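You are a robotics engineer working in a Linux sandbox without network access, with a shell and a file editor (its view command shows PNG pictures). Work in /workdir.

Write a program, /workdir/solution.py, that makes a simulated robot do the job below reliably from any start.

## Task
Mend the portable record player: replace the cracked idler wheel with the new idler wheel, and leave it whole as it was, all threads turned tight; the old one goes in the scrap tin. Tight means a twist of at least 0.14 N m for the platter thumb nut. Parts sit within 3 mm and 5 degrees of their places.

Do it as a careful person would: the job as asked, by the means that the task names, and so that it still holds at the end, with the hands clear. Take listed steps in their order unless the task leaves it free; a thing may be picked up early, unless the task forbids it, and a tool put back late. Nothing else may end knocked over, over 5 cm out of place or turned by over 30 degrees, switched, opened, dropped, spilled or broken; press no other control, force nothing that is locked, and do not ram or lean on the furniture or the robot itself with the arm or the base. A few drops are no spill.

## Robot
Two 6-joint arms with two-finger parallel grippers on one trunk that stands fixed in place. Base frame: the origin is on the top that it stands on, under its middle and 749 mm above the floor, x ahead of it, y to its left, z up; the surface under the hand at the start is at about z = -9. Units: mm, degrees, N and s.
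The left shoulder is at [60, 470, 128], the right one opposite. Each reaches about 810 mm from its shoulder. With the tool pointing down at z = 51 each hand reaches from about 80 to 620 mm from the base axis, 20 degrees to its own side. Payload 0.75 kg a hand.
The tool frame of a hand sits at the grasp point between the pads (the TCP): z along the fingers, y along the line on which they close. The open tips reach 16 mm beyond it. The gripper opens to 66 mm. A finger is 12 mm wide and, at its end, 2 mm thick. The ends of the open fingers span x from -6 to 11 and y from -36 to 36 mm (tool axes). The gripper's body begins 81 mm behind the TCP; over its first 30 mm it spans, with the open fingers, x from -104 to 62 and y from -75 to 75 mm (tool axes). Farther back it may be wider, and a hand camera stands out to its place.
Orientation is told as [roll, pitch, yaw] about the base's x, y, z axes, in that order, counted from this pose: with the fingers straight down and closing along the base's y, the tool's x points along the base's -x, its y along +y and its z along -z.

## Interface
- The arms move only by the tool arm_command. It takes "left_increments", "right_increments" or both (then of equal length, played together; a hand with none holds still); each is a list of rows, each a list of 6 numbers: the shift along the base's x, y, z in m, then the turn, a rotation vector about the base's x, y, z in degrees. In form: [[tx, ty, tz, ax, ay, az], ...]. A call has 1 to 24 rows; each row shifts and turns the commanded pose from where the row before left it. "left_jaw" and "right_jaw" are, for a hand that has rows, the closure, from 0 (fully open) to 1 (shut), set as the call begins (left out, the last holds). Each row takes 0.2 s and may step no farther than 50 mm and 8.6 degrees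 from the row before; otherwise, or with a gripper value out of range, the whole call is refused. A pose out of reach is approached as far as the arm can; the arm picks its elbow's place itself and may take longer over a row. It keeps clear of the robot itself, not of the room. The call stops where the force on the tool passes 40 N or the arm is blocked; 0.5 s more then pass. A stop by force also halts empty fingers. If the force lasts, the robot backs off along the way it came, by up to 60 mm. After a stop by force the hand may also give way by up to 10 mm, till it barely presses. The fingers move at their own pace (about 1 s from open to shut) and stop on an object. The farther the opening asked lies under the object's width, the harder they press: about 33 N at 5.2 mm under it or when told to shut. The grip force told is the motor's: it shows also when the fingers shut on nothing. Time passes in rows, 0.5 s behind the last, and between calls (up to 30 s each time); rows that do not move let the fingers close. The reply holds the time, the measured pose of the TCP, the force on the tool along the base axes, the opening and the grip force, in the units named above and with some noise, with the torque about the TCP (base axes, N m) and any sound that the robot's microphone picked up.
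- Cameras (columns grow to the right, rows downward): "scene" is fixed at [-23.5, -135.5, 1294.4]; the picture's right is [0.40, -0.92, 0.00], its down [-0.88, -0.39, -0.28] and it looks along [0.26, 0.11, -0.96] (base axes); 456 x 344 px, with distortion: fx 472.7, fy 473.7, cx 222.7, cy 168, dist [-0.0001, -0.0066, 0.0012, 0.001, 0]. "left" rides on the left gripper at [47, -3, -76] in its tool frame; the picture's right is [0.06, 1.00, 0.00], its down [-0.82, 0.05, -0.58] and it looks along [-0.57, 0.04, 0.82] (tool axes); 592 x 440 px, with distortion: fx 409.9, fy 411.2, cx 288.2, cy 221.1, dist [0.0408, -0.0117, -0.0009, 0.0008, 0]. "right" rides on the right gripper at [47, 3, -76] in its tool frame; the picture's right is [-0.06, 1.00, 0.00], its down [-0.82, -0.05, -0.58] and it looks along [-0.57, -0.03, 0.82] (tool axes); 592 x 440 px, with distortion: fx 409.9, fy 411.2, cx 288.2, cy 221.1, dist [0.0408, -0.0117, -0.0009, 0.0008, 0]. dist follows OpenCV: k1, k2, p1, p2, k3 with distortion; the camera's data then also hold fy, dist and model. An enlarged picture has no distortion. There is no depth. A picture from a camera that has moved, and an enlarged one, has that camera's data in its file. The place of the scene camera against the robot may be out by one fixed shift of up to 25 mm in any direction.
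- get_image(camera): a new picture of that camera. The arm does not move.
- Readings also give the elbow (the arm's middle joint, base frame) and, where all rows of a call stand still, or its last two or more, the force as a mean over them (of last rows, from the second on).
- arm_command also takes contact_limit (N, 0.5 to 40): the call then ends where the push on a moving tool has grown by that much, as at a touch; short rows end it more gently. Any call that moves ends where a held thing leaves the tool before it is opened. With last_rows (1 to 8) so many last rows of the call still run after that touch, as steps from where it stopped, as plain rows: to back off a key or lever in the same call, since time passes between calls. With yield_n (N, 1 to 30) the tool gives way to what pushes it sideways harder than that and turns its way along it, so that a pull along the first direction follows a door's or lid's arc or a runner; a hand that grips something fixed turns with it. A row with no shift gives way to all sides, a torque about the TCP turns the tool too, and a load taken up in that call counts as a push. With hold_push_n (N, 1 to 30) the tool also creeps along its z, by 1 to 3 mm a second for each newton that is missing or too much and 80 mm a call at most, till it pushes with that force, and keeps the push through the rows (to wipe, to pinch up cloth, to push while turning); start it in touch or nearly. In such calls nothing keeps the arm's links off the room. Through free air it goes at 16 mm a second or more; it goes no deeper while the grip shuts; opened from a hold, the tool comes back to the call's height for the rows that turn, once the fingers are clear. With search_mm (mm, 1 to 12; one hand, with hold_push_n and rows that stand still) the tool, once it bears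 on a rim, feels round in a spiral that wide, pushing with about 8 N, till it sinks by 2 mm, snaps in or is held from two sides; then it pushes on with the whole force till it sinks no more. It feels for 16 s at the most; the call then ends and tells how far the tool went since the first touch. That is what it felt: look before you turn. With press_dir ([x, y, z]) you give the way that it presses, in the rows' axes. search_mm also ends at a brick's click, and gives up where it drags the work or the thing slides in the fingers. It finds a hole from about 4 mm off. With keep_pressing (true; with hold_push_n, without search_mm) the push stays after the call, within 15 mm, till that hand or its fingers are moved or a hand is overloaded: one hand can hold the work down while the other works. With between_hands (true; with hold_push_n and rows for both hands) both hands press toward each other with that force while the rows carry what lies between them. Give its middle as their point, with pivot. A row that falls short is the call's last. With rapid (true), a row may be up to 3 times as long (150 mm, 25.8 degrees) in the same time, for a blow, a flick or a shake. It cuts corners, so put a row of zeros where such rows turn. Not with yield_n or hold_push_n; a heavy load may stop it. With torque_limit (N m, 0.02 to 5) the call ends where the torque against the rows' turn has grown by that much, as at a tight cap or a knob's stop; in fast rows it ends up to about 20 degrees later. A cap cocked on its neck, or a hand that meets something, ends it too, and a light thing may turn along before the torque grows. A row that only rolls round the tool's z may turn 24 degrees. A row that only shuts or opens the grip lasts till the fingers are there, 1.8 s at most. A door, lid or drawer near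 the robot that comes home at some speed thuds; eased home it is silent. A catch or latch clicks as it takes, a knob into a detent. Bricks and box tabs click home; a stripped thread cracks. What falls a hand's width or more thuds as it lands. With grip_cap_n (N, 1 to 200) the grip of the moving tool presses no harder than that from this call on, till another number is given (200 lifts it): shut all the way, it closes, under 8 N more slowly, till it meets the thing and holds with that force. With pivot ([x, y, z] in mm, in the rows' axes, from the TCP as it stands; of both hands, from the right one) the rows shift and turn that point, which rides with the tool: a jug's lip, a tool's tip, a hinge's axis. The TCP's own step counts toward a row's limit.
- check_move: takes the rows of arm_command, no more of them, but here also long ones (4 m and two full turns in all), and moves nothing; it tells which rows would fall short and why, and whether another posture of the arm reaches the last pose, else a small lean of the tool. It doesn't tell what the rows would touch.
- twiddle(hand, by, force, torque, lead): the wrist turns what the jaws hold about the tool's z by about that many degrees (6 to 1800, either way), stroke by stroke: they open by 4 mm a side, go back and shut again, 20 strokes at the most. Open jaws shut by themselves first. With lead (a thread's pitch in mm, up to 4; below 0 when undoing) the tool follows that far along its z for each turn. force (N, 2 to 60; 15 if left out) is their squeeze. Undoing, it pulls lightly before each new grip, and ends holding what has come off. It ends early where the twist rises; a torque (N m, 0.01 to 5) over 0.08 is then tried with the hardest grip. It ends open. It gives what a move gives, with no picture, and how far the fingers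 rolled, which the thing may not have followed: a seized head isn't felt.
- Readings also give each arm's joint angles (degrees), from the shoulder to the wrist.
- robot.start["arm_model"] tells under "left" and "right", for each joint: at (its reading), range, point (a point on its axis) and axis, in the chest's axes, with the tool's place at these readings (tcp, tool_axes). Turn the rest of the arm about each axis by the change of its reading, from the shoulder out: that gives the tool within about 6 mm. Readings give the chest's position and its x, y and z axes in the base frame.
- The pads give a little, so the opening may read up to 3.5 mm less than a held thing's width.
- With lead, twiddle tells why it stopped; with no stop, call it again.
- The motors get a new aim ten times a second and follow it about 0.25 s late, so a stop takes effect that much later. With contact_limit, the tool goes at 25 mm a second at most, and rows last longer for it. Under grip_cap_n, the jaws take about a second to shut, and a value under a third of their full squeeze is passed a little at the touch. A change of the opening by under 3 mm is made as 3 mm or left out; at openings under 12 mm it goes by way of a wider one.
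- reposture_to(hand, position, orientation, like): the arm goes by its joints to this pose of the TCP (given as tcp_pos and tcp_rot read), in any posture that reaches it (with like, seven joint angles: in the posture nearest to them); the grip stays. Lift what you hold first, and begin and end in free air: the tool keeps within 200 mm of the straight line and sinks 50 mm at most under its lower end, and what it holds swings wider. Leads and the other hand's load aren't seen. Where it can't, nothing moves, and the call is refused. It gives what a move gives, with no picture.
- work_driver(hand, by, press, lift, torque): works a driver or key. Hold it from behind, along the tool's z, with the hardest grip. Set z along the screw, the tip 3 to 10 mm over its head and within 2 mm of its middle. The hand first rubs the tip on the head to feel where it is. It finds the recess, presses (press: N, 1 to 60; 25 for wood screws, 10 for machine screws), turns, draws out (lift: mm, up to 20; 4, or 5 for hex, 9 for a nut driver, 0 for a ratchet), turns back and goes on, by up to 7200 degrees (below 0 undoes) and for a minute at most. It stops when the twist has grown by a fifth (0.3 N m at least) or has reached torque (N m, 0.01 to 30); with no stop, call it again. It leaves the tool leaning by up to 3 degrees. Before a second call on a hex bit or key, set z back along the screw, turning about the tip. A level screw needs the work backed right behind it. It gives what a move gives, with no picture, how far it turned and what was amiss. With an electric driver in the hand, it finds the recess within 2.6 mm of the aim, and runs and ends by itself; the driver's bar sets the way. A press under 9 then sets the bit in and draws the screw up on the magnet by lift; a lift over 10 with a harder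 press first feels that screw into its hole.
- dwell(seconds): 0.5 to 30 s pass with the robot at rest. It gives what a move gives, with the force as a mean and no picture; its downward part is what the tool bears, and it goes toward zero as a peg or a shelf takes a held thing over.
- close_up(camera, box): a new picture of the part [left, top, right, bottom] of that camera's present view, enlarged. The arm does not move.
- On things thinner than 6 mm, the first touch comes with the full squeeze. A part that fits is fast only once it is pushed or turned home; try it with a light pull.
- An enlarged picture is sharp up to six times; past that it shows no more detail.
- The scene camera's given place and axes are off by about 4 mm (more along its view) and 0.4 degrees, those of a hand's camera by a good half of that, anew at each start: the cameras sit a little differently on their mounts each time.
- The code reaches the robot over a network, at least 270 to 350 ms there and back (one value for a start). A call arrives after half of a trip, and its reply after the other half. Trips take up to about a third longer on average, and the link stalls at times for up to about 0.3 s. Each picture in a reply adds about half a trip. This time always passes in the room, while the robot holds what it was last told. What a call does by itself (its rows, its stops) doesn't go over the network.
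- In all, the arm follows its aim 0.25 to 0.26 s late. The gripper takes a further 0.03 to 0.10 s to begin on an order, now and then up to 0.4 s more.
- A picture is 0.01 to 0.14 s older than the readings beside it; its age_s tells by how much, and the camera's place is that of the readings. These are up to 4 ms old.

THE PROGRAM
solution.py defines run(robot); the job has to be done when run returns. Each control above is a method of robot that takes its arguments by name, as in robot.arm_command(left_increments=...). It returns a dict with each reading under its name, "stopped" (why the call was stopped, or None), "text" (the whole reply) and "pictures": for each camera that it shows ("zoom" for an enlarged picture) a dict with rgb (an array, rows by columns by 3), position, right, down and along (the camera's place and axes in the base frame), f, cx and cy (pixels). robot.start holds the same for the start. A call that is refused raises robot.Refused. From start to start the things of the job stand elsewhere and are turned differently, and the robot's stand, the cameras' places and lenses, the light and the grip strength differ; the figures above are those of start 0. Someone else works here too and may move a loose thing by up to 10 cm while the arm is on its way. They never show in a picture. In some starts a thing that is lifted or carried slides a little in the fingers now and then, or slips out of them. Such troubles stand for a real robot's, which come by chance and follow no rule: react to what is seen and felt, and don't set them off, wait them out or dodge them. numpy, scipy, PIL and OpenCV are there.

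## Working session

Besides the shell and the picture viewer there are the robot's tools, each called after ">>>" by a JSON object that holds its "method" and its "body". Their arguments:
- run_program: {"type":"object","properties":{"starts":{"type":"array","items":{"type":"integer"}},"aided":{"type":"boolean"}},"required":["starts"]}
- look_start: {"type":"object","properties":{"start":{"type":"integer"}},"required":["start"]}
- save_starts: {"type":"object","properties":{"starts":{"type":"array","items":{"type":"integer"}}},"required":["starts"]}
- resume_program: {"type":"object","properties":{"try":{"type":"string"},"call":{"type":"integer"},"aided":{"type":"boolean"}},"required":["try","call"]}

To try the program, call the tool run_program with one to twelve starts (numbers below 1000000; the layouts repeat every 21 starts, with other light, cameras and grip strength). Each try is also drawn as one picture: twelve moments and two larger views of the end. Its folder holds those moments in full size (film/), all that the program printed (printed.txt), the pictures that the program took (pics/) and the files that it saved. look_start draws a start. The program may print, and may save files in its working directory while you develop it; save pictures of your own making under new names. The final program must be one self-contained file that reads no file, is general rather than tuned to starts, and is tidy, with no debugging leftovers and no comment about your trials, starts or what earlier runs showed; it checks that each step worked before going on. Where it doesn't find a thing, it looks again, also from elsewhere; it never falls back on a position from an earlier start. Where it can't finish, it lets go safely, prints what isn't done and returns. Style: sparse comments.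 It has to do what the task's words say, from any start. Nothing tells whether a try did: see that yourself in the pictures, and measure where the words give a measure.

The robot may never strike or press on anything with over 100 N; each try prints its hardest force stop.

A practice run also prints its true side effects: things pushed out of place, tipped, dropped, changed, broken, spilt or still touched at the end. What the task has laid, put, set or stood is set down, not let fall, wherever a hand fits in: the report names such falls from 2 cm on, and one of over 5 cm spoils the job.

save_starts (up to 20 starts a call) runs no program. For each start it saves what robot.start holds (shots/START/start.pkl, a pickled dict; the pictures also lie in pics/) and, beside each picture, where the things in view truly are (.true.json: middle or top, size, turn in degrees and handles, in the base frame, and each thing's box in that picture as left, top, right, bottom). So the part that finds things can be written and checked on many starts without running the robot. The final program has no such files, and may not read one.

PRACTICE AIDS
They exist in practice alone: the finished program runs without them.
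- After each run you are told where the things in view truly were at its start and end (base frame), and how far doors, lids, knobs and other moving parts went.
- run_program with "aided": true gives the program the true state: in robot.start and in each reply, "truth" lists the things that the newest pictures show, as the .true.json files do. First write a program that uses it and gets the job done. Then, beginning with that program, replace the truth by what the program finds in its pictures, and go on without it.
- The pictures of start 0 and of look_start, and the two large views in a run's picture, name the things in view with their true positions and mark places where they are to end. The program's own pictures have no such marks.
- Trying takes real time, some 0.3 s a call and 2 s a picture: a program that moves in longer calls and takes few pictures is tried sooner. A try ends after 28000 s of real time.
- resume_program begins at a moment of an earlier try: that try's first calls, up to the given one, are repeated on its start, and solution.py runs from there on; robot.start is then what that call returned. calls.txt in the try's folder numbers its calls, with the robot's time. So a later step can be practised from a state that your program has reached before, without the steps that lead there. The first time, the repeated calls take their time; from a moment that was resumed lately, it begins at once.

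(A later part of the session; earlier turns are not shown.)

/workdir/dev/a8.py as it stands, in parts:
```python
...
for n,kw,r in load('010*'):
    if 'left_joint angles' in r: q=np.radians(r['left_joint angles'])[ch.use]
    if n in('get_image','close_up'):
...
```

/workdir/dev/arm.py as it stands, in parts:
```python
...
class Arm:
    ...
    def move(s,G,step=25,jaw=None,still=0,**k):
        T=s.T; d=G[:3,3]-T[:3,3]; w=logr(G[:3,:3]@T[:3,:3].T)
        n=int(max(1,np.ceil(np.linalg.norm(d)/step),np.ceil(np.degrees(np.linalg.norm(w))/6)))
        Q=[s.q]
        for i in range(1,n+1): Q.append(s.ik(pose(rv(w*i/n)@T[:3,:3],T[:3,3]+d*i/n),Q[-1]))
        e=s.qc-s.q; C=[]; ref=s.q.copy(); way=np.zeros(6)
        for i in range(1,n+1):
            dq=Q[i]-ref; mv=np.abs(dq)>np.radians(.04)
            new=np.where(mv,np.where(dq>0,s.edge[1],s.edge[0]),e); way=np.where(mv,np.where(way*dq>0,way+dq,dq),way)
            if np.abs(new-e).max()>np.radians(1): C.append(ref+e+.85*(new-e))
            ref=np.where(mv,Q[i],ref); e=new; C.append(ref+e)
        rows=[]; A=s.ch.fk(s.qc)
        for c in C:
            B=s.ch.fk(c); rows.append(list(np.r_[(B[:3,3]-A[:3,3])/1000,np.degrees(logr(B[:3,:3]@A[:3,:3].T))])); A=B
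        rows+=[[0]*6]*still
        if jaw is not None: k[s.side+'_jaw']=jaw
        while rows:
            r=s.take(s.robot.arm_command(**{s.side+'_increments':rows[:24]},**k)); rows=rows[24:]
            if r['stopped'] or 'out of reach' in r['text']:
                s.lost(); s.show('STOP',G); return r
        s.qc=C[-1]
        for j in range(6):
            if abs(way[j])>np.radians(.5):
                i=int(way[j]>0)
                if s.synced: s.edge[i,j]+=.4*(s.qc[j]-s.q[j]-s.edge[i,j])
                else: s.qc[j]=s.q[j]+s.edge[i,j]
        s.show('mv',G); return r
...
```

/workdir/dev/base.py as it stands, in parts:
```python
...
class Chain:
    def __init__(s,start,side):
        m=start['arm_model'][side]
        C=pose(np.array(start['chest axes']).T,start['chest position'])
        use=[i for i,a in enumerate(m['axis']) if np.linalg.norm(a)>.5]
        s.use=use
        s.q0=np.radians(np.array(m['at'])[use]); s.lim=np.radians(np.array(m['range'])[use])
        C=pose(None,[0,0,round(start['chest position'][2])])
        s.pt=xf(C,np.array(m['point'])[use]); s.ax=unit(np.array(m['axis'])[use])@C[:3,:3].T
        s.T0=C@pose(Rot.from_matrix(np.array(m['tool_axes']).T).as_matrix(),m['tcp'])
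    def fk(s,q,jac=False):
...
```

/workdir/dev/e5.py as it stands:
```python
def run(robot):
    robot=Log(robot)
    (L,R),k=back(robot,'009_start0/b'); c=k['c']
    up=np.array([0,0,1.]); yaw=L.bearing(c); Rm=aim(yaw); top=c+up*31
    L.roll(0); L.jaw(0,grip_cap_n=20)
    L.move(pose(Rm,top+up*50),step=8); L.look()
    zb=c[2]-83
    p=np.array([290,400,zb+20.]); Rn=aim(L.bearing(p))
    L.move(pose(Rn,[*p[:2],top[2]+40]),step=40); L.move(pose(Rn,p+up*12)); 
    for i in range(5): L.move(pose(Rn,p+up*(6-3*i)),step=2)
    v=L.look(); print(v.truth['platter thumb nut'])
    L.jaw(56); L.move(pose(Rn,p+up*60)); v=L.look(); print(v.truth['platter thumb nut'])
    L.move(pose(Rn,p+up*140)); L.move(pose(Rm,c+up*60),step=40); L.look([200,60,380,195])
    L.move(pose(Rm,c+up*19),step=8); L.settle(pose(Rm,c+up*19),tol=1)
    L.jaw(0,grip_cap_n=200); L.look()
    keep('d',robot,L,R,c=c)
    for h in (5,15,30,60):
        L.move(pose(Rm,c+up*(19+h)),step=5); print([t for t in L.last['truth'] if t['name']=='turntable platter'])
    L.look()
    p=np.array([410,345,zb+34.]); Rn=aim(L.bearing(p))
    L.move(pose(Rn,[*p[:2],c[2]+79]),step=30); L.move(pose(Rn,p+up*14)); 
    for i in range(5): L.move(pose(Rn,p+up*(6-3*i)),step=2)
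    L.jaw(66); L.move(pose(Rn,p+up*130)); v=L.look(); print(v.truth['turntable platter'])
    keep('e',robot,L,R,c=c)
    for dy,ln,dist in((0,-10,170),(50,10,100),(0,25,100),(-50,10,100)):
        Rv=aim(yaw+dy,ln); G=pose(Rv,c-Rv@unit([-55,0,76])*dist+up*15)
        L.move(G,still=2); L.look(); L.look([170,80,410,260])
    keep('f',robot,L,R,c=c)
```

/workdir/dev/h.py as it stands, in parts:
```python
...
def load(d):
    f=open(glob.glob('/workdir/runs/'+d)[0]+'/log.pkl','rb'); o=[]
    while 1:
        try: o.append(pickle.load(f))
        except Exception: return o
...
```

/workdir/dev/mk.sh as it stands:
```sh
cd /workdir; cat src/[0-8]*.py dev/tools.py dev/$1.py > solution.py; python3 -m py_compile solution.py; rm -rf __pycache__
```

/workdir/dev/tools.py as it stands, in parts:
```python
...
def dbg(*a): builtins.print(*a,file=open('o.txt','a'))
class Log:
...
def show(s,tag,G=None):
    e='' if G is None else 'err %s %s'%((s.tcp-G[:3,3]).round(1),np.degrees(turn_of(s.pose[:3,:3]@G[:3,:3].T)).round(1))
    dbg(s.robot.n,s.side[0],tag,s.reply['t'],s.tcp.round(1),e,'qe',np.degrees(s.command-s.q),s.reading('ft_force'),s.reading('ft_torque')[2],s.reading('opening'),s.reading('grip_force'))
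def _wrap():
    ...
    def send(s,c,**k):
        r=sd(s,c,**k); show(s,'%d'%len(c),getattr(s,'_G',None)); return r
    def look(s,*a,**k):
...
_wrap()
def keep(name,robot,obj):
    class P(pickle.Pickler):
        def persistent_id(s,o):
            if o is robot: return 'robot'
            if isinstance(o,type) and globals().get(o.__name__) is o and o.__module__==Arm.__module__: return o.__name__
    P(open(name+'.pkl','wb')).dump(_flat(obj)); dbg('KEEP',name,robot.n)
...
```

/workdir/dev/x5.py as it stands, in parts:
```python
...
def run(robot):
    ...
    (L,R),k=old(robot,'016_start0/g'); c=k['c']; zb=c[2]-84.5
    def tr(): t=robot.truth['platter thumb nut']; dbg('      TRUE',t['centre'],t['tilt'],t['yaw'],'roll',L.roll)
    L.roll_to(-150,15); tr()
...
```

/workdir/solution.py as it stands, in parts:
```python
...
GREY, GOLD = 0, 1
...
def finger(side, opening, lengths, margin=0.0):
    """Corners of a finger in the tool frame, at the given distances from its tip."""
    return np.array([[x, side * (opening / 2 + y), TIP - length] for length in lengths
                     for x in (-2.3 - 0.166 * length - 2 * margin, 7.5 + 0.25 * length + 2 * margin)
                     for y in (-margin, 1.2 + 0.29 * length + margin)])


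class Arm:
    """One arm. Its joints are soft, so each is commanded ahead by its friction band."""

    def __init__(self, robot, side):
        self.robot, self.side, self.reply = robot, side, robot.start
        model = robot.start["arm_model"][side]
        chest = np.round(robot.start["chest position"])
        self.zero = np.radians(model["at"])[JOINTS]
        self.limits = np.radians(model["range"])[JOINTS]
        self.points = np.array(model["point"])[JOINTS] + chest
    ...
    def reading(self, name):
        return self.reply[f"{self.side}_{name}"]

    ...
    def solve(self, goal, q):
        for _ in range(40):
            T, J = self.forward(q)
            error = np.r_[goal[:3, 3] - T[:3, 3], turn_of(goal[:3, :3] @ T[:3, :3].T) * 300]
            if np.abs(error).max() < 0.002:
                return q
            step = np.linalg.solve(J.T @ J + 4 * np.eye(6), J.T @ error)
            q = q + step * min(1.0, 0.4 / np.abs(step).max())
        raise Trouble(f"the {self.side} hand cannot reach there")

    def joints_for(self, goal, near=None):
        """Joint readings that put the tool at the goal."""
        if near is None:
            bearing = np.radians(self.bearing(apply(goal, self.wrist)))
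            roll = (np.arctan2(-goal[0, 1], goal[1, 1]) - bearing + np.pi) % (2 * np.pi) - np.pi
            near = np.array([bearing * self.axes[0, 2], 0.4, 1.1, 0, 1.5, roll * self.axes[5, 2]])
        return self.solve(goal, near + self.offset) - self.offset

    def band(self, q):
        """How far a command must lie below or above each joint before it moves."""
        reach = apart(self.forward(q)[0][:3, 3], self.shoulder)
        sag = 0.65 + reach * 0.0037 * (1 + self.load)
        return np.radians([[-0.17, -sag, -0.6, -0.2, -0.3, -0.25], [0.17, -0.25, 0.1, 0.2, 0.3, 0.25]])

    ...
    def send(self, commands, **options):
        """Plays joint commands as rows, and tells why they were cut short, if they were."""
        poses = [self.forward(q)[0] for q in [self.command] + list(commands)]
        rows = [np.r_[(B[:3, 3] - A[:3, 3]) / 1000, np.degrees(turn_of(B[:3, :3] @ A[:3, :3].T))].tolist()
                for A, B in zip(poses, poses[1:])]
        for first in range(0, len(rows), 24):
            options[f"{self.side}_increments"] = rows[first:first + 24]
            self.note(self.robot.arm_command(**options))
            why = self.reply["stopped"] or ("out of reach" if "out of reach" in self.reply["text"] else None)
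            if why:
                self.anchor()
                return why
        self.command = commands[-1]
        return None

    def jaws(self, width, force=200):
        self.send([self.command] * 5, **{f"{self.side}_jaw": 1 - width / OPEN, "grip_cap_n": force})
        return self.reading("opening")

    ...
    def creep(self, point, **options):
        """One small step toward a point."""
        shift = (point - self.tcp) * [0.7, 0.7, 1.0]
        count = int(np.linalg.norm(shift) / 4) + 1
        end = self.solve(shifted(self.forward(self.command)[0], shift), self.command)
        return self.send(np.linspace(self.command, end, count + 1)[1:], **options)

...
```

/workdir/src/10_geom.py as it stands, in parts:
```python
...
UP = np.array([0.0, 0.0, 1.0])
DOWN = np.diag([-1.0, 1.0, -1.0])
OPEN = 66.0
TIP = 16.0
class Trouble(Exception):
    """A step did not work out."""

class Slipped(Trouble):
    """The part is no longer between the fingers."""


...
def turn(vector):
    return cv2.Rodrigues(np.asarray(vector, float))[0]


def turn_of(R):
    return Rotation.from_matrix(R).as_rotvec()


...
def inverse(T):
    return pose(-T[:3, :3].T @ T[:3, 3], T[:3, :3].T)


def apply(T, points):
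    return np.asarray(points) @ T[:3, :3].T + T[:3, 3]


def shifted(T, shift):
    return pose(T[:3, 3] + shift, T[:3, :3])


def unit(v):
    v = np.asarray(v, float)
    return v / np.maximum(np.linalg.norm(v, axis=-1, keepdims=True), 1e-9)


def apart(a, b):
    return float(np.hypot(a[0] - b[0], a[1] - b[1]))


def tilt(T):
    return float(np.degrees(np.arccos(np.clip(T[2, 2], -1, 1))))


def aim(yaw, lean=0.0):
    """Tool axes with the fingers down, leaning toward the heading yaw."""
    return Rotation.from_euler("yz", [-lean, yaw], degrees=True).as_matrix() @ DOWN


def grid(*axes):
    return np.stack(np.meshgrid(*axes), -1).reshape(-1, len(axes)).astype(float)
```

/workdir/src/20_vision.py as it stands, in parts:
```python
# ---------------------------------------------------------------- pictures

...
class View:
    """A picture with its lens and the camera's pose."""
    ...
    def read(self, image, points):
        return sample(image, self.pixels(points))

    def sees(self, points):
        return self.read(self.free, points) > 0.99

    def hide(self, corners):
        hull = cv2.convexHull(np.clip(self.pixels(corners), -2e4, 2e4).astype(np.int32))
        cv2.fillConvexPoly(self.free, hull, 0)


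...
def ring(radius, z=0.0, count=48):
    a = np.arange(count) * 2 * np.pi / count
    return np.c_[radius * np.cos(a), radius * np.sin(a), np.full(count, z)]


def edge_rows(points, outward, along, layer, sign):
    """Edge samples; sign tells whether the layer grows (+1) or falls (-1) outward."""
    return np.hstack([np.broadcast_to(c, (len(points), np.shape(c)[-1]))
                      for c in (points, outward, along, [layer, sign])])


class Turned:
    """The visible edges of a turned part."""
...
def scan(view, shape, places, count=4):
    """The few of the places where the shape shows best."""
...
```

```bash
cd /workdir && cat > src/30_arm.py <<'EOF'

# ---------------------------------------------------------------- arms

JOINTS = [0, 1, 3, 4, 5, 6]
REACH = 598.0


def finger(side, opening, lengths, margin=0.0):
    """Corners of a finger in the tool frame, at the given distances from its tip."""
    return np.array([[x, side * (opening / 2 + y), TIP - length] for length in lengths
                     for x in (-2.3 - 0.166 * length - margin, 7.5 + 0.25 * length + margin)
                     for y in (-margin / 2, 1.2 + 0.29 * length + margin)])


def hand(opening):
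    """Points on the fingers, the gripper's body and the camera, in the tool frame."""
    return np.vstack([finger(side, opening, [0, 5, 12, 22, 35, 50, 70, 95]) for side in (-1, 1)]
                     + [grid(np.linspace(-104, 62, 9), np.linspace(-75, 75, 9), [-81]),
                        grid([35, 55, 75], [-25, 0, 25], [-62])])


class Fingertips:
    """The outline of the fingertips as the hand's camera sees it."""

    def __init__(self, opening):
        rows = []
        for side in (-1, 1):
            corners = finger(side, opening, np.arange(22)).reshape(-1, 4, 3)
            far, near, end = corners[2:, 0], corners[2:, 3], np.linspace(corners[0, 0], corners[0, 2], 10)[1:-1]
            for line, outward in ((far, [0, -side, 0]), (near, [1, 0, 0]), (end, [0, -side, 0])):
                rows.append(edge_rows(line, outward, unit(line[1] - line[0]), GREY, 1))
        self.rows = np.vstack(rows)

    def edges(self, _eye):
        return self.rows


class Arm:
    """One arm. Its joints are soft, so each is commanded ahead by its friction band."""

    def __init__(self, robot, side):
        self.robot, self.side, self.reply = robot, side, robot.start
        model = robot.start["arm_model"][side]
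        chest = np.round(robot.start["chest position"])
        self.zero = np.radians(model["at"])[JOINTS]
        self.points = np.array(model["point"])[JOINTS] + chest
        self.axes = unit(np.array(model["axis"])[JOINTS])
        self.tool = pose(model["tcp"] + chest, Rotation.from_matrix(np.transpose(model["tool_axes"])).as_matrix())
        self.shoulder = self.points[1]
        self.wrist = apply(inverse(self.tool), self.points[4])
        self.home = pose(self.shoulder * [1, 0.9, 1] + [280, 0, 70], DOWN)
        self.given_mount = inverse(self.tool) @ View(robot.start["pictures"][side]).T
        self.mount, self.offset, self.gain = self.given_mount, np.zeros(6), 1.0
        self.q, self.load = self.zero, 0.0
        self.anchor()

    def reading(self, name):
        return self.reply[f"{self.side}_{name}"]

    @property
    def pose(self):
        return self.forward(self.q + self.offset)[0]

    @property
    def tcp(self):
        return self.pose[:3, 3]

    def bearing(self, point):
        return np.degrees(np.arctan2(*(point[:2] - self.shoulder[:2])[::-1]))

    def stretch(self, T):
        return np.linalg.norm(apply(T, self.wrist) - self.shoulder)

    def within_reach(self, T, pivot, reach=REACH):
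        """The pose, leant about the pivot as far as is needed to reach it."""
        R = turn(unit(np.cross(UP, self.shoulder - pivot)) * np.radians(0.5))
        for _ in range(90):
            if self.stretch(T) > reach:
                T = pose(pivot - R @ pivot, R) @ T
        return T

    def forward(self, q):
        T, axes, points = np.eye(4), [], []
        for axis, point, angle in zip(self.axes, self.points, q - self.zero):
            axes.append(T[:3, :3] @ axis)
            points.append(apply(T, point))
            R = turn(axis * angle)
            T = T @ pose(point - R @ point, R)
        T = T @ self.tool
        return T, np.hstack([np.cross(axes, T[:3, 3] - np.array(points)), np.array(axes) * 300]).T

    def solve(self, goal, q):
        for _ in range(60):
            T, J = self.forward(q)
            error = np.r_[goal[:3, 3] - T[:3, 3], turn_of(goal[:3, :3] @ T[:3, :3].T) * 300]
            if np.abs(error).max() < 0.002:
                break
            step = np.linalg.solve(J.T @ J + 4 * np.eye(6), J.T @ error)
            q = q + step * min(1.0, 0.4 / np.abs(step).max())
        return q

    def joints_for(self, goal, near=None):
        """Joint readings that put the tool at the goal."""
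        if self.stretch(goal) > REACH + 4:
            raise Trouble(f"the {self.side} hand cannot reach there")
        if near is None:
            bearing = np.radians(self.bearing(apply(goal, self.wrist)))
            roll = (np.arctan2(-goal[0, 1], goal[1, 1]) - bearing + np.pi) % (2 * np.pi) - np.pi
            near = np.array([bearing * self.axes[0, 2], 0.4, 1.1, 0, 1.5, roll * self.axes[5, 2]])
        return self.solve(goal, near + self.offset) - self.offset

    def way_to(self, goal, step):
        """Joint readings along the straight line to the goal."""
        start, end = self.pose, self.joints_for(goal)
        count = int(max(np.linalg.norm(goal[:3, 3] - start[:3, 3]) / step, np.abs(end - self.q)[3:].sum() / 0.2))
        while True:
            count += 1 + count // 4
            parts = np.linspace(0, 1, count + 1)
            turns = [self.forward(self.q + self.offset + part * (end - self.q))[0][:3, :3] for part in parts]
            if max(np.linalg.norm(turn_of(A @ B.T)) for A, B in zip(turns, turns[1:])) < 0.11:
                break
        way = [self.q]
        for part, R in zip(parts[1:], turns[1:]):
            way.append(self.joints_for(pose(start[:3, 3] + part * (goal - start)[:3, 3], R), way[-1]))
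        return way[1:]

    def band(self, q):
        """How far a command must lie below or above each joint before it moves."""
        sag = 0.65 + apart(self.forward(q)[0][:3, 3], self.shoulder) * 0.0037 * (1 + self.load)
        return np.radians([[-0.17, -sag, -0.65, -0.2, -0.3, -0.25], [0.17, -0.25, 0.15, 0.2, 0.3, 0.25]])

    def note(self, reply):
        self.reply = reply
        R = Rotation.from_euler("xyz", self.reading("tcp_rot"), degrees=True).as_matrix() @ DOWN
        self.q = self.solve(pose(self.reading("tcp_pos"), R), np.radians(self.reading("joint angles"))[JOINTS])

    def anchor(self):
        """Makes the commanded pose known, as it is not at first or after a stop."""
        self.command = self.q + self.band(self.q).mean(0)
        T = self.forward(self.command)[0]
        angles = Rotation.from_matrix(T[:3, :3] @ DOWN).as_euler("xyz", degrees=True)
        try:
            self.note(self.robot.reposture_to(
                hand=self.side, position=T[:3, 3].tolist(), orientation=angles.tolist(),
                like=np.insert(np.degrees(self.command), 2, 0).tolist()))
        except self.robot.Refused:
            self.command = self.q

    def send(self, commands, **options):
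        """Plays joint commands as rows."""
        poses = [self.forward(q)[0] for q in [self.command, *commands]]
        rows = [np.r_[(B - A)[:3, 3] / 1000, np.degrees(turn_of(B[:3, :3] @ A[:3, :3].T))].tolist()
                for A, B in zip(poses, poses[1:])]
        for first in range(0, len(rows), 24):
            options[f"{self.side}_increments"] = rows[first:first + 24]
            self.note(self.robot.arm_command(**options))
            why = self.reply["stopped"] or "out of reach" in self.reply["text"] and "out of reach"
            if why:
                self.anchor()
                raise Stopped(f"the {self.side} hand was stopped: {why}")
        self.command = commands[-1]

    def jaws(self, width, force=200):
        self.send([self.command] * 4, **{f"{self.side}_jaw": 1 - width / OPEN, "grip_cap_n": force})
        return self.reading("opening")

    def move(self, goal, step=35.0):
        commands, last, lead = [], self.q, self.command - self.q
        for q in self.way_to(self.within_reach(goal, goal[:3, 3]), step):
            low, high = self.band(q)
            moving = np.abs(q - last) > np.radians(0.04)
            wanted = np.where(moving, np.where(q > last, high, low), lead)
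            if np.abs(wanted - lead).sum() > np.radians(1.8):
                commands.append(last + lead + 0.85 * (wanted - lead))
            last, lead = np.where(moving, q, last), wanted
            commands.append(last + lead)
        self.send(commands)

    def rise(self, height):
        self.move(shifted(self.pose, UP * height), step=8.0)

    def creep(self, point):
        """One small step toward a point."""
        shift = (point - self.tcp) * [0.7, 0.7, 1.0]
        J = self.forward(self.q + self.offset)[1]
        change = np.linalg.solve(J.T @ J + 25 * np.eye(6), J.T @ np.r_[shift, 0, 0, 0])
        self.send(np.linspace(self.command, self.command + change, int(np.linalg.norm(shift) / 4) + 2)[1:])

    def settle(self, point, tolerance):
        for _ in range(7):
            if apart(self.tcp, point) < tolerance and self.tcp[2] < point[2] + 1.5:
                break
            self.creep(np.r_[point[:2], min(point[2], self.tcp[2])])

    def lower(self, point, step=2.0):
        """Goes down to the point or till the tool bears on something; gives the height left."""
        free = np.clip(self.reading("ft_force")[2], 4.5, 8.0)
        for _ in range(40):
            left = self.tcp[2] - point[2]
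            if left < 0.7:
                break
            self.creep(point + UP * max(left - step, -0.3))
            if self.tcp[2] - point[2] > left - step / 2 and self.reading("ft_force")[2] > free + 4:
                break
        return self.tcp[2] - point[2]

    def relax(self):
        self.send([self.q + self.band(self.q).mean(0)])

    def roll_to(self, angle, step=20.0, **options):
        """Rolls the wrist to an angle in degrees, counted anticlockwise from above."""
        end = np.r_[self.command[:5], np.radians(angle) * np.sign(self.axes[5, 2])]
        count = int(np.degrees(abs(end[5] - self.command[5])) / step) + 1
        self.send(np.linspace(self.command, end, count + 1)[1:], **options)

    def look(self):
        view = View(self.robot.get_image(camera=self.side)["pictures"][self.side], self.gain)
        self.q = self.solve(view.T @ inverse(self.given_mount), self.q)
        view.T = self.pose @ self.mount
        for side in (-1, 1):
            view.hide(apply(self.pose, finger(side, self.reading("opening"), [-1.0, 62], 1.2)))
        return view


def calibrate(sightings, tips, centre):
    """Fits joint offsets and camera mounts so that all sightings of the level platter agree."""
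    arms = list(sightings)

    def mount(arm, p):
        return arm.given_mount @ pose(p[6:9], turn(np.radians(p[9:])))

    def residual(x):
        rows = [x[:3] / 40]
        for arm, p in zip(arms, x[3:].reshape(-1, 12)):
            for q, seen in sightings[arm]:
                T = arm.forward(q + np.radians(p[:6]))[0] @ mount(arm, p) @ seen
                rows += [(T[:3, 3] - centre - x[:3]) / 0.3, np.degrees(T[:2, 2]) / 0.07]
            if arm in tips:
                rows.append((apply(mount(arm, p), tips[arm]) - [0, 0, TIP]) / 0.3)
            rows.append(p / [1.2, 0.5, 0.5, 2.5, 2.5, 2, 1.5, 1.5, 2.5, 0.2, 0.2, 0.2])
        return np.concatenate(rows)

    x = least_squares(residual, np.zeros(3 + 12 * len(arms)), max_nfev=8).x
    for arm, p in zip(arms, x[3:].reshape(-1, 12)):
        arm.offset, arm.mount = np.radians(p[:6]), mount(arm, p)
    return centre + x[:3]

EOF
sed -i 's/^class Slipped(Trouble):/class Stopped(Trouble):/; s/"""The part is no longer between the fingers."""/"""The robot cut a move short."""/' src/10_geom.py
cat > src/40_scene.py <<'EOF'

# ---------------------------------------------------------------- the things

# Heights above the board, and places in the player's frame, whose origin is under the spindle.
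TIN_FLOOR, TIN_RIM, DECK, SEAT, NUT_SEAT, THREAD_START, SPINDLE_TOP = 4, 22, 65, 68, 99, 105, 108
CASE = np.array([[-105, -123], [175, 107]])
TONEARM = np.array([[112, -105], [160, 108]])
TIN = np.array([[-55, -42.5], [55, 42.5]])
POST = np.array([-29.8, -46.3, SEAT])
CAPSTAN = np.array([-45.0, -26.6, DECK])

PLATTER_SHAPE = Turned([(inner + wider, 16.5, GREY, sign) for inner in (27, 41, 55, 67)
                        for wider, sign in ((0, -1), (9, 1))], solids=[(19, 16, 30)])
NUT_SHAPE = Turned([], [(12.75, 1.0, 13.1, GOLD, -1)])
WHEEL_SHAPE = Turned([(13.35, 7.8, YELLOW, -1)], [(20.05, 0.5, 7.6, BLUE, 1)])
COLLAR_SHAPE = Turned([], [(8.65, 0.3, 13.7, GOLD, -1)], [(4, 14, 43)])
CAPSTAN_SHAPE = Turned([], [(3.85, 0.3, 11.3, GOLD, -1)])


class Part:
    """A loose part: width is the opening that holds it, pinch the fingertips' height on it."""

    def __init__(self, name, shape, radius, height, width, pinch, load=0.0):
        self.name, self.shape, self.radius, self.height = name, shape, radius, height
        self.width, self.pinch, self.load = width, pinch, load
        self.T = None

    @property
    def place(self):
        return self.T[:3, 3]

    def outline(self):
        return np.vstack([ring(self.radius * share, count=24) for share in (0.2, 0.4, 0.6, 0.8, 1.0)])


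def within(box, points, margin=0.0):
    return np.all((points[..., :2] > box[0] - margin) & (points[..., :2] < box[1] + margin), -1)


def near(points, place, radius):
    return np.linalg.norm(points[..., :2] - place[:2], axis=-1) < radius


class Scene:
    """Where the things were last seen."""

    def __init__(self):
        self.player = self.tin = None
        self.platter = Part("platter", PLATTER_SHAPE, 80, 16.5, 37.3, 19.0, load=0.3)
        self.nut = Part("thumb nut", NUT_SHAPE, 13, 14, 25.0, 2.5)
        self.old = Part("cracked wheel", WHEEL_SHAPE, 20, 8, 38.6, 0.0)
        self.new = Part("new wheel", WHEEL_SHAPE, 20, 8, 38.6, 0.0)
        self.parts = [self.platter, self.nut, self.old, self.new]

    @property
    def level(self):
        return self.player[2, 3]

    def on_spindle(self, height):
        return apply(self.player, UP * height)

    def ground(self, points, part=None):
        """The points, brought to the height of the surface that the part would lie on."""
        z = self.level + DECK * within(CASE, apply(inverse(self.player), points))
        if self.tin is not None:
            z = z + TIN_FLOOR * within(TIN, apply(inverse(self.tin), points))
        if part is not self.platter:
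            z = np.where(near(points, self.platter.place, 80), self.platter.place[2] + self.platter.height, z)
        return np.concatenate([points[..., :2], np.asarray(z)[..., None]], -1)

    def heights(self, points, part=None):
        """The top of whatever stands at the points, other than the part."""
        P = apply(inverse(self.player), points)
        tops = [(near(P, UP, 9), SPINDLE_TOP), (near(P, CAPSTAN, 5), SEAT + 10), (near(P, POST, 6), SEAT + 10),
                (within(TONEARM, P), 98)]
        if self.tin is not None:
            P = apply(inverse(self.tin), points)
            tops.append((within(TIN, P, 2) & ~within(TIN, P, -5), TIN_RIM))
        for other in self.parts:
            if other is not part and other.T is not None:
                top = other.place[2] - self.level + max(other.height, other.pinch + 11)
                tops.append((near(points, other.place, other.width / 2 + 1), top))
        z = self.ground(points, part)[..., 2]
        for inside, top in tops:
            z = np.where(inside, np.maximum(z, self.level + top), z)
        return z

    def clearance(self, points, margin, part=None):
        """How high the lowest of the points is over the things within the margin round it."""
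        spread = points[:, None] + np.vstack([ring(margin, count=8), ring(margin / 2, count=4), [0, 0, 0]])
        return np.min(spread[..., 2] - self.heights(spread, part))

    def looks_like(self, part, view, T):
        """Tells the brass parts from each other by their middles and tyres."""
        def colour(radius):
            points = apply(T, ring(radius, part.height))
            return np.median(view.read(view.layers, points[view.sees(points) | ~view.sees(points).any()]), 0)

        if part is self.platter:
            return True
        brass, tyre = colour(9), colour(17)
        middle = view.read(view.layers, apply(T, grid(range(-4, 5), range(-4, 5), [part.height])))[:, YELLOW]
        plain = np.ptp(np.percentile(middle, [5, 95])) < 0.3 * brass[YELLOW]
        if part is self.nut:
            return plain and brass[GOLD] > 0.5 * brass[GREY]
        brown = tyre[YELLOW] > 0.55 * tyre[GREY]
        return not plain and tyre[YELLOW] < 0.7 * brass[YELLOW] and brown == (part is self.old)

    def spot(self, part, view, anywhere=True):
        """Looks for the part in a picture, first where it was, and notes its pose."""
        def guesses():
            if part.T is not None:
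                yield part.T
            if anywhere:
                places = self.ground(grid(np.arange(70, 560, 3), np.arange(-600, 600, 3), [0]), part)
                yield from map(pose, scan(view, part.shape, places))

        for guess in guesses():
            T, share = fit(view, part.shape, guess, 5.0, 8.0, 0.3)
            if share > 0.55 and self.looks_like(part, view, T):
                part.T = T
                return True
        return False

    def spot_tin(self, view):
        xs, ys = np.arange(30, 600, 3), np.arange(-600, 600, 3)
        points = grid(xs, ys, [self.level + TIN_RIM / 2]).reshape(len(ys), len(xs), 3)
        red, _, blue = cv2.split(view.read(view.rgb, points))
        evidence = np.float32(np.where(blue > 1.3 * red + 8, 1, -1) * view.sees(points))
        patch = grid(range(-90, 91, 3), range(-90, 91, 3), [0]).reshape(61, 61, 3)
        best = 0.0, None
        for yaw in np.radians(np.arange(0, 180, 4)):
            R = turn(UP * yaw)
            depth = np.min(TIN[1] - np.abs(patch @ R)[..., :2], -1)
            kernel = np.float32(np.clip(depth / 8, -1, 1) * (depth > -16))
            score = cv2.filter2D(np.maximum(evidence, 0), -1, kernel, borderType=cv2.BORDER_CONSTANT)
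            score += cv2.filter2D(np.minimum(evidence, 0), -1, np.maximum(kernel, 0), borderType=cv2.BORDER_CONSTANT)
            share = score.max() / np.maximum(kernel, 0).sum()
            if share > best[0]:
                best = share, pose(points.reshape(-1, 3)[np.argmax(score)] - UP * TIN_RIM / 2, R)
        if best[0] > 0.3:
            self.tin = best[1]
        return best[0] > 0.3

    def spot_case(self, views, centre):
        """Finds the player's heading by the red rim round its deck."""
        corners = np.array([[CASE[i, 0], CASE[j, 1], DECK] for i, j in ((0, 0), (1, 0), (1, 1), (0, 1), (0, 0))])
        rim = np.vstack([np.linspace(a, b, 30) for a, b in zip(corners, corners[1:])])
        inward = np.repeat(np.cross(UP, unit(np.diff(corners, axis=0))), 30, 0)
        strips = rim + np.array([-3, -1.5, 0, 1.5, 3, 4.5, 9, 12])[:, None, None] * inward
        poses = [pose(centre - UP * SEAT, turn(UP * yaw)) for yaw in np.radians(np.arange(0, 360, 0.5))]
        points = np.array([apply(T, strips) for T in poses])
        score = 0.0
        for view in views:
            red, green, _ = np.moveaxis(view.read(view.rgb, points), -1, 0)
            redness = np.clip((red - green) / (red + 10) - 0.25, 0, 0.2) * view.sees(points)
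            score = score + (redness[:, :6].max(1) - redness[:, 6:].max(1)).sum(1)
        self.player = poses[np.argmax(gaussian_filter1d(score, 2, mode="wrap"))]

    def spot_works(self, view):
        """Places the open player exactly, by the spindle's collar and the capstan."""
        collar, share = fit(view, COLLAR_SHAPE, pose(self.on_spindle(DECK)), 25.0, 0.5)
        moved = shifted(self.player, (collar[:3, 3] - self.player[:3, 3]) * [1, 1, 0])
        capstan, other = fit(view, CAPSTAN_SHAPE, pose(apply(moved, CAPSTAN)), 8.0, 0.3)
        if min(share, other) < 0.55:
            return False
        x, y, _ = (capstan - collar)[:3, 3]
        self.player = pose(moved[:3, 3], turn(UP * (np.arctan2(y, x) - np.arctan2(CAPSTAN[1], CAPSTAN[0]))))
        return True

EOF
cat > src/50_hands.py <<'EOF'

# ---------------------------------------------------------------- looking and handling

PINCH = np.array([1.5, 0.0, TIP])


class Worker:
    """Finds, takes and sets down parts with whichever arm suits."""

    def __init__(self, robot):
        self.robot = robot
        self.arms = [Arm(robot, side) for side in ("left", "right")]
        self.arm = self.arms[0]
        self.scene = Scene()
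        self.held = self.hold = None

    def nearest(self, point):
        return min(self.arms, key=lambda arm: apart(arm.shoulder, point))

    def use(self, arm):
        for self.arm in self.arms:
            if self.arm is not arm and apart(self.arm.tcp, self.arm.home[:3, 3]) + abs(self.arm.tcp[2] - self.arm.home[2, 3]) > 40:
                self.travel(self.arm.home)
        self.arm = arm

    def travel(self, goal):
        """Goes to the goal, over whatever stands in the way."""
        arm, scene = self.arm, self.scene
        goal = arm.within_reach(goal, goal[:3, 3])
        body = hand(arm.reading("opening"))
        if self.held:
            body = np.vstack([body, apply(self.hold, self.held.outline())])
        cruise = -np.inf
        for q in arm.way_to(goal, 15.0) if scene.player is not None else ():
            T = arm.forward(q + arm.offset)[0]
            points = apply(T, body)
            if min(apart(T[:3, 3], goal[:3, 3]), apart(T[:3, 3], arm.tcp)) > 5 or apart(arm.tcp, goal[:3, 3]) < 11:
                room = min(scene.clearance(points, 14.0, self.held), points[:, 2].min() - scene.level - 10)
                if room < 14:
                    cruise = max(cruise, T[2, 3] + 18 - room)
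        for T in (arm.pose, goal):
            if T[2, 3] < cruise - 3:
                arm.move(shifted(T, UP * (cruise - T[2, 3])))
        arm.move(goal)

    def look_at(self, point, distance, swing=0.0, lean=0.0, sight=24.0):
        """Takes a picture with the point that far beyond the TCP, sight degrees off the tool's axis."""
        arm = self.arm
        R = aim(arm.bearing(point) + swing, lean)
        eye = arm.mount[:3, 3]
        target = np.array([eye[0] - (distance - eye[2]) * np.tan(np.radians(sight)), 0, distance])
        self.travel(arm.within_reach(pose(point - R @ target, R), point, REACH - 20))
        return arm.look()

    def find_platter(self):
        """Finds the platter roughly, before the arms are calibrated."""
        places = grid(np.arange(120, 560, 3), np.arange(-500, 500, 3), [SEAT])

        def views():
            for arm in self.arms:
                yield arm.look()
            for x, y in ((350, 50), (350, -150), (350, 250), (250, 0), (450, 0), (350, -350)):
                self.use(self.nearest([x, y]))
                yield self.look_at(np.array([x, y, SEAT]), 170)

        for view in views():
            for place in scan(view, PLATTER_SHAPE, places, 2):
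                T, share = fit(view, PLATTER_SHAPE, pose(place), 4.0, 25.0, 6.0)
                if share > 0.45:
                    return T[:3, 3]
        raise Trouble("the record player was not found")

    def survey(self):
        """Calibrates both arms on the platter and places the player."""
        centre = self.find_platter()
        sightings, tips, views = {}, {}, []
        for arm in sorted(self.arms, key=lambda arm: -apart(arm.shoulder, centre)):
            self.use(arm)
            sightings[arm], taken = [], []
            far = apart(arm.shoulder, centre) > 600
            for distance, swing, lean in ((165, 0, 0), (110, 70, 8), (120, 0, 22), (110, -70, 8), (75, 0, 0)):
                view = self.look_at(centre + UP * 16, distance, swing / (1 + far), lean, 28.0)
                T, share = fit(view, PLATTER_SHAPE, pose(centre), 15.0 if taken else 60.0, 12.0, 6.0)
                if share > 0.45:
                    sightings[arm].append((arm.q, inverse(view.T) @ T))
                    taken.append(view)
                    views.append((arm, arm.q, view))
                    centre = calibrate(sightings, tips, centre)
            if len(taken) < 4:
                raise Trouble("the platter was lost from sight")
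            deck = np.vstack([view.read(view.rgb, points)[view.sees(points)] for view, (_, seen) in zip(taken, sightings[arm])
                              for points in [apply(view.T @ seen, ring(95, DECK - SEAT))]])
            arm.gain = arm.gain * np.array([185, 175, 140]) / np.median(deck, 0)
            view = arm.look()
            view.layers, view.T = np.max([each.layers for each in taken], 0), arm.mount
            view.free[:] = 1
            T, share = fit(view, Fingertips(arm.reading("opening")), pose(), 3.0, 4.0)
            if share > 0.6:
                tips[arm] = apply(inverse(arm.mount) @ T, [0, 0, TIP])
        centre = calibrate(sightings, tips, centre)
        for arm, q, view in views:
            view.T = arm.forward(q + arm.offset)[0] @ arm.mount
        self.scene.platter.T = pose(centre)
        self.scene.spot_case([view for _, _, view in views], centre)
        self.scene.nut.T = pose(self.scene.on_spindle(NUT_SEAT))
        self.sightings, self.tips = sightings, tips

EOF
python3 - <<'EOF'
s=open('/workdir/dev/tools.py').read()
a=s.index('def keep(')
s=s[:a]+'''import sys,types
def _reg():
    m=types.ModuleType(Arm.__module__); m.__dict__.update(globals()); sys.modules[Arm.__module__]=m
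def keep(name,job):
    _reg()
    class P(pickle.Pickler):
        def persistent_id(s,o): return 'robot' if o is job.robot else None
    P(open(name+'.pkl','wb')).dump(job); dbg('KEEP',name,job.robot.n)
def back(robot,path):
    _reg()
    class U(pickle.Unpickler):
        def persistent_load(s,o): return robot
    return U(open('/workdir/runs/'+path+'.pkl','rb')).load()
_fit=fit
def fit(view,shape,T,*a,**k):
    U,s=_fit(view,shape,T,*a,**k); n=[k for k,v in globals().items() if v is shape]
    dbg('     fit',n[0][:-6] if n else 'tips',U[:3,3].round(1),'d',(U-T)[:3,3].round(1),'tilt %.1f share %.2f'%(tilt(U),s)); return U,s
'''
s=s.replace("r=sd(s,c,**k); show(s,'%d'%len(c),getattr(s,'_G',None)); return r","\n        try: sd(s,c,**k)\n        finally: show(s,'%d'%len(c),getattr(s,'_G',None))")
open('/workdir/dev/tools.py','w').write(s)
EOF
cat > dev/x6.py <<'EOF'
def run(robot):
    robot=Log(robot); w=Worker(robot); S=w.scene
    w.survey(); keep('s',w)
    tr=lambda n:np.array(robot.truth[n]['centre'])
    yaw=lambda T:np.degrees(np.arctan2(T[1,0],T[0,0]))
    dbg('>> platter',S.platter.place+UP*15-tr('turntable platter'),'yaw',yaw(S.player)-robot.truth['portable record player']['yaw'])
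    for a in w.arms: dbg('>>',a.side,np.degrees(a.offset),(a.mount-a.given_mount)[:3,3],a.gain)
    a=w.arm; p=a.tcp; a.move(shifted(a.pose,-UP*8)); a.lower(p-UP*18); a.rise(5); a.creep(a.tcp+UP*2); a.creep(a.tcp+UP*2)
    w.use(w.arms[1]); a=w.arm
    v=w.look_at(np.array([350,-270,S.level]),200)
    for i in range(3):
        ok=S.spot(S.new,v); dbg('>> wheel',ok,ok and S.new.place+UP*4-tr('new idler wheel'))
        ok=S.spot_tin(v); dbg('>> tin',ok,ok and (S.tin[:3,3]+UP*11-tr('scrap tin'),(yaw(S.tin)-robot.truth['scrap tin']['yaw']+90)%180-90))
        if i<2: v=w.look_at(tr('new idler wheel'),(100,50)[i])
    p=a.tcp; a.move(shifted(a.pose,-UP*8)); a.lower(p-UP*18); a.rise(5); a.creep(a.tcp+UP*2); a.creep(a.tcp+UP*2)
EOF
sh dev/mk.sh x6
```

```text
(no output)
```

>>> {"method": "run_program", "body": {"starts": [1,2,4,8,9,19], "aided": true}}

```text
start 1: the program did not end by itself; ended at 10 s after 6 calls; force stops 0; side effects: none; picture: runs/019_start1/film.png
truly, at the start (base frame, mm): portable record player middle [355.0, -26.0, 62.0], turned -102.0 degrees; new idler wheel middle [328.0, -267.0, 20.0], turned -87.0 degrees; turntable platter middle [370.0, 7.0, 91.0], turned -102.0 degrees; platter thumb nut middle [370.0, 7.0, 114.0], turned -102.0 degrees; phono scrap top [466.0, -297.0, 12.0], turned -86.0 degrees; record player project board middle [371.0, -23.0, 10.0], turned -86.0 degrees; scrap tin middle [466.0, -297.0, 19.0], turned -86.0 degrees; record player leaflet middle [645.0, -17.0, 132.0], turned -86.0 degrees
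truly, at the end (base frame, mm): portable record player middle [355.0, -26.0, 62.0], turned -102.0 degrees; new idler wheel middle [328.0, -267.0, 20.0], turned -87.0 degrees; turntable platter middle [370.0, 7.0, 91.0], turned -102.0 degrees; platter thumb nut middle [370.0, 7.0, 114.0], turned -102.0 degrees; phono scrap top [466.0, -297.0, 12.0], turned -86.0 degrees; record player project board middle [371.0, -23.0, 10.0], turned -86.0 degrees; record player leaflet middle [645.0, -17.0, 132.0], turned -86.0 degrees; scrap tin middle [466.0, -297.0, 19.0], turned -86.0 degrees

start 2: the program ran to its end; ended at 85 s after 53 calls; force stops 0; side effects: none; picture: runs/019_start2/film.png
truly, at the start (base frame, mm): portable record player middle [361.0, 131.0, 55.0], turned -101.0 degrees; new idler wheel middle [306.0, -227.0, 13.0], turned -90.0 degrees; turntable platter middle [376.0, 164.0, 84.0], turned -101.0 degrees; platter thumb nut middle [376.0, 164.0, 107.0], turned -101.0 degrees; record player project board middle [362.0, 14.0, 3.0], turned -89.0 degrees; scrap tin middle [442.0, -265.0, 12.0], turned -89.0 degrees; record player leaflet middle [653.0, 20.0, 125.0], turned -88.0 degrees
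truly, at the end (base frame, mm): portable record player middle [361.0, 131.0, 55.0], turned -101.0 degrees; new idler wheel middle [306.0, -227.0, 13.0], turned -90.0 degrees; turntable platter middle [376.0, 164.0, 84.0], turned -101.0 degrees; platter thumb nut middle [376.0, 164.0, 107.0], turned -101.0 degrees; phono scrap top [442.0, -265.0, 5.0], turned -89.0 degrees; scrap tin middle [442.0, -265.0, 12.0], turned -89.0 degrees; record player project board middle [362.0, 14.0, 3.0], turned -89.0 degrees; record player leaflet middle [653.0, 20.0, 125.0], turned -88.0 degrees

start 4: the program ran to its end; ended at 88 s after 53 calls; force stops 0; side effects: none; picture: runs/019_start4/film.png
truly, at the start (base frame, mm): portable record player middle [342.0, 110.0, 57.0], turned -74.0 degrees; new idler wheel middle [289.0, -181.0, 15.0], turned -89.0 degrees; turntable platter middle [340.0, 145.0, 86.0], turned -74.0 degrees; platter thumb nut middle [340.0, 145.0, 108.0], turned -74.0 degrees; phono scrap top [425.0, -217.0, 7.0], turned -88.0 degrees; record player project board middle [342.0, 61.0, 5.0], turned -88.0 degrees; scrap tin middle [425.0, -217.0, 14.0], turned -88.0 degrees; record player leaflet middle [636.0, 20.0, 126.0], turned -90.0 degrees
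truly, at the end (base frame, mm): portable record player middle [342.0, 110.0, 57.0], turned -74.0 degrees; new idler wheel middle [289.0, -181.0, 15.0], turned -89.0 degrees; turntable platter middle [340.0, 145.0, 86.0], turned -74.0 degrees; platter thumb nut middle [340.0, 145.0, 108.0], turned -74.0 degrees; phono scrap top [425.0, -217.0, 7.0], turned -88.0 degrees; scrap tin middle [425.0, -217.0, 14.0], turned -88.0 degrees; record player project board middle [342.0, 61.0, 5.0], turned -88.0 degrees; record player leaflet middle [636.0, 20.0, 126.0], turned -90.0 degrees

start 8: the program ran to its end; ended at 94 s after 53 calls; force stops 0; side effects: none; picture: runs/019_start8/film.png
truly, at the start (base frame, mm): portable record player middle [354.0, -10.0, 61.0], turned -112.0 degrees; new idler wheel middle [291.0, -245.0, 19.0], turned -94.0 degrees; turntable platter middle [374.0, 20.0, 90.0], turned -112.0 degrees; platter thumb nut middle [374.0, 20.0, 112.0], turned -112.0 degrees; phono scrap top [283.0, -340.0, 11.0], turned -91.0 degrees; scrap tin middle [283.0, -340.0, 18.0], turned -91.0 degrees; record player project board middle [362.0, -8.0, 9.0], turned -93.0 degrees; record player leaflet middle [642.0, -51.0, 130.0], turned -94.0 degrees
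truly, at the end (base frame, mm): portable record player middle [354.0, -10.0, 61.0], turned -112.0 degrees; new idler wheel middle [291.0, -245.0, 19.0], turned -94.0 degrees; turntable platter middle [374.0, 20.0, 90.0], turned -112.0 degrees; platter thumb nut middle [374.0, 20.0, 112.0], turned -112.0 degrees; scrap tin middle [283.0, -340.0, 18.0], turned -91.0 degrees; record player project board middle [362.0, -8.0, 9.0], turned -93.0 degrees; record player leaflet middle [642.0, -51.0, 130.0], turned -94.0 degrees

start 9: the program did not end by itself; ended at 32 s after 15 calls; force stops 0; side effects: none; picture: runs/019_start9/film.png
truly, at the start (base frame, mm): portable record player middle [373.0, -91.0, 63.0], turned -84.0 degrees; new idler wheel middle [289.0, -297.0, 21.0], turned -96.0 degrees; turntable platter middle [378.0, -56.0, 92.0], turned -84.0 degrees; platter thumb nut middle [378.0, -56.0, 115.0], turned -84.0 degrees; phono scrap top [420.0, -348.0, 13.0], turned -95.0 degrees; scrap tin middle [420.0, -348.0, 20.0], turned -95.0 degrees; record player project board middle [369.0, -63.0, 11.0], turned -95.0 degrees
truly, at the end (base frame, mm): portable record player middle [373.0, -91.0, 63.0], turned -84.0 degrees; new idler wheel middle [289.0, -297.0, 21.0], turned -96.0 degrees; turntable platter middle [378.0, -56.0, 92.0], turned -84.0 degrees; platter thumb nut middle [378.0, -56.0, 115.0], turned -84.0 degrees; phono scrap top [420.0, -348.0, 13.0], turned -95.0 degrees; record player project board middle [369.0, -63.0, 11.0], turned -95.0 degrees; scrap tin middle [420.0, -348.0, 20.0], turned -95.0 degrees; record player leaflet middle [648.0, -132.0, 132.0], turned -95.0 degrees

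start 19: the program did not end by itself; ended at 40 s after 21 calls; force stops 0; side effects: none; picture: runs/019_start19/film.png
truly, at the start (base frame, mm): portable record player middle [361.0, -56.0, 54.0], turned -86.0 degrees; new idler wheel middle [284.0, -254.0, 12.0], turned -92.0 degrees; turntable platter middle [367.0, -21.0, 82.0], turned -86.0 degrees; platter thumb nut middle [367.0, -21.0, 105.0], turned -86.0 degrees; phono scrap top [419.0, -295.0, 4.0], turned -90.0 degrees; scrap tin middle [419.0, -295.0, 11.0], turned -90.0 degrees; record player project board middle [346.0, -14.0, 2.0], turned -90.0 degrees; record player leaflet middle [621.0, 15.0, 123.0], turned -90.0 degrees
truly, at the end (base frame, mm): portable record player middle [361.0, -56.0, 54.0], turned -86.0 degrees; new idler wheel middle [284.0, -254.0, 12.0], turned -92.0 degrees; turntable platter middle [367.0, -21.0, 82.0], turned -86.0 degrees; platter thumb nut middle [367.0, -21.0, 105.0], turned -86.0 degrees; phono scrap top [419.0, -295.0, 4.0], turned -90.0 degrees; record player project board middle [346.0, -14.0, 2.0], turned -90.0 degrees; scrap tin middle [419.0, -295.0, 11.0], turned -90.0 degrees; record player leaflet middle [621.0, 15.0, 123.0], turned -90.0 degrees
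```

```bash
cd /workdir; n=$(ls runs | tail -1 | cut -c1-3); for d in runs/${n}_*; do echo $d; grep -E '>>|!!|tips' $d/o.txt | cut -c1-200; done
```

```text
runs/019_start1
runs/019_start19
     fit tips [1.  0.5 0.3] d [1.  0.5 0.3] tilt 0.0 share 0.74
runs/019_start2
     fit tips [ 0.9  1.  -0.4] d [ 0.9  1.  -0.4] tilt 0.0 share 1.00
     fit tips [ 1.2 -0.5  0.5] d [ 1.2 -0.5  0.5] tilt 0.0 share 0.94
>> platter [-0.86 -0.84  0.16] yaw -1.0000000000000284
>> left [-1.01 -0.08 -0.08  2.39  0.65 -3.17] [-2.71  0.35  0.38] [1.07 1.01 0.93]
>> right [-1.43 -0.28 -0.3   2.86  2.77  5.96] [-1.68  0.44  1.43] [1.27 1.21 1.08]
>> wheel True [-3.68  1.57 -1.24]
>> tin True (array([5.  , 1.  , 0.16]), np.float64(1.0))
>> wheel True [-4.1  -0.14 -0.6 ]
>> tin False False
>> wheel True [-4.26 -0.29 -0.08]
>> tin False False
runs/019_start4
     fit tips [ 1.1 -0.8 -0.4] d [ 1.1 -0.8 -0.4] tilt 0.0 share 0.98
     fit tips [ 1.  -0.3  0.8] d [ 1.  -0.3  0.8] tilt 0.0 share 1.00
>> platter [ 8.36 -2.51 -1.1 ] yaw 1.4210854715202004e-14
>> left [-0.57 -0.07  0.11  2.24 -2.83  0.38] [ 1.82  1.15 -3.4 ] [1.16 1.21 1.15]
>> right [ 0.    0.3   0.13 -1.58 -1.14  1.33] [-0.31  0.6   0.19] [1.86 1.75 1.47]
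>> wheel False False
>> tin False False
>> wheel False False
>> tin False False
>> wheel False False
>> tin False False
runs/019_start8
     fit tips [ 0.8 -0.2 -0.8] d [ 0.8 -0.2 -0.8] tilt 0.0 share 1.00
     fit tips [ 1.1 -0.4  0.5] d [ 1.1 -0.4  0.5] tilt 0.0 share 0.74
>> platter [ 3.32 -4.3  -0.32] yaw -0.4999999999999858
>> left [ 1.42  0.3  -0.3  -1.53 -2.43  0.83] [-2.08  0.8   0.51] [0.92 0.86 0.74]
>> right [-0.19 -0.1   0.32 -1.34  0.31  1.01] [0.74 2.34 0.74] [1.11 1.07 0.94]
>> wheel False False
>> tin False False
>> wheel True [ 0.78 -3.28 -2.15]
>> tin False False
>> wheel True [ 0.41 -3.13 -1.62]
>> tin False False
runs/019_start9
```

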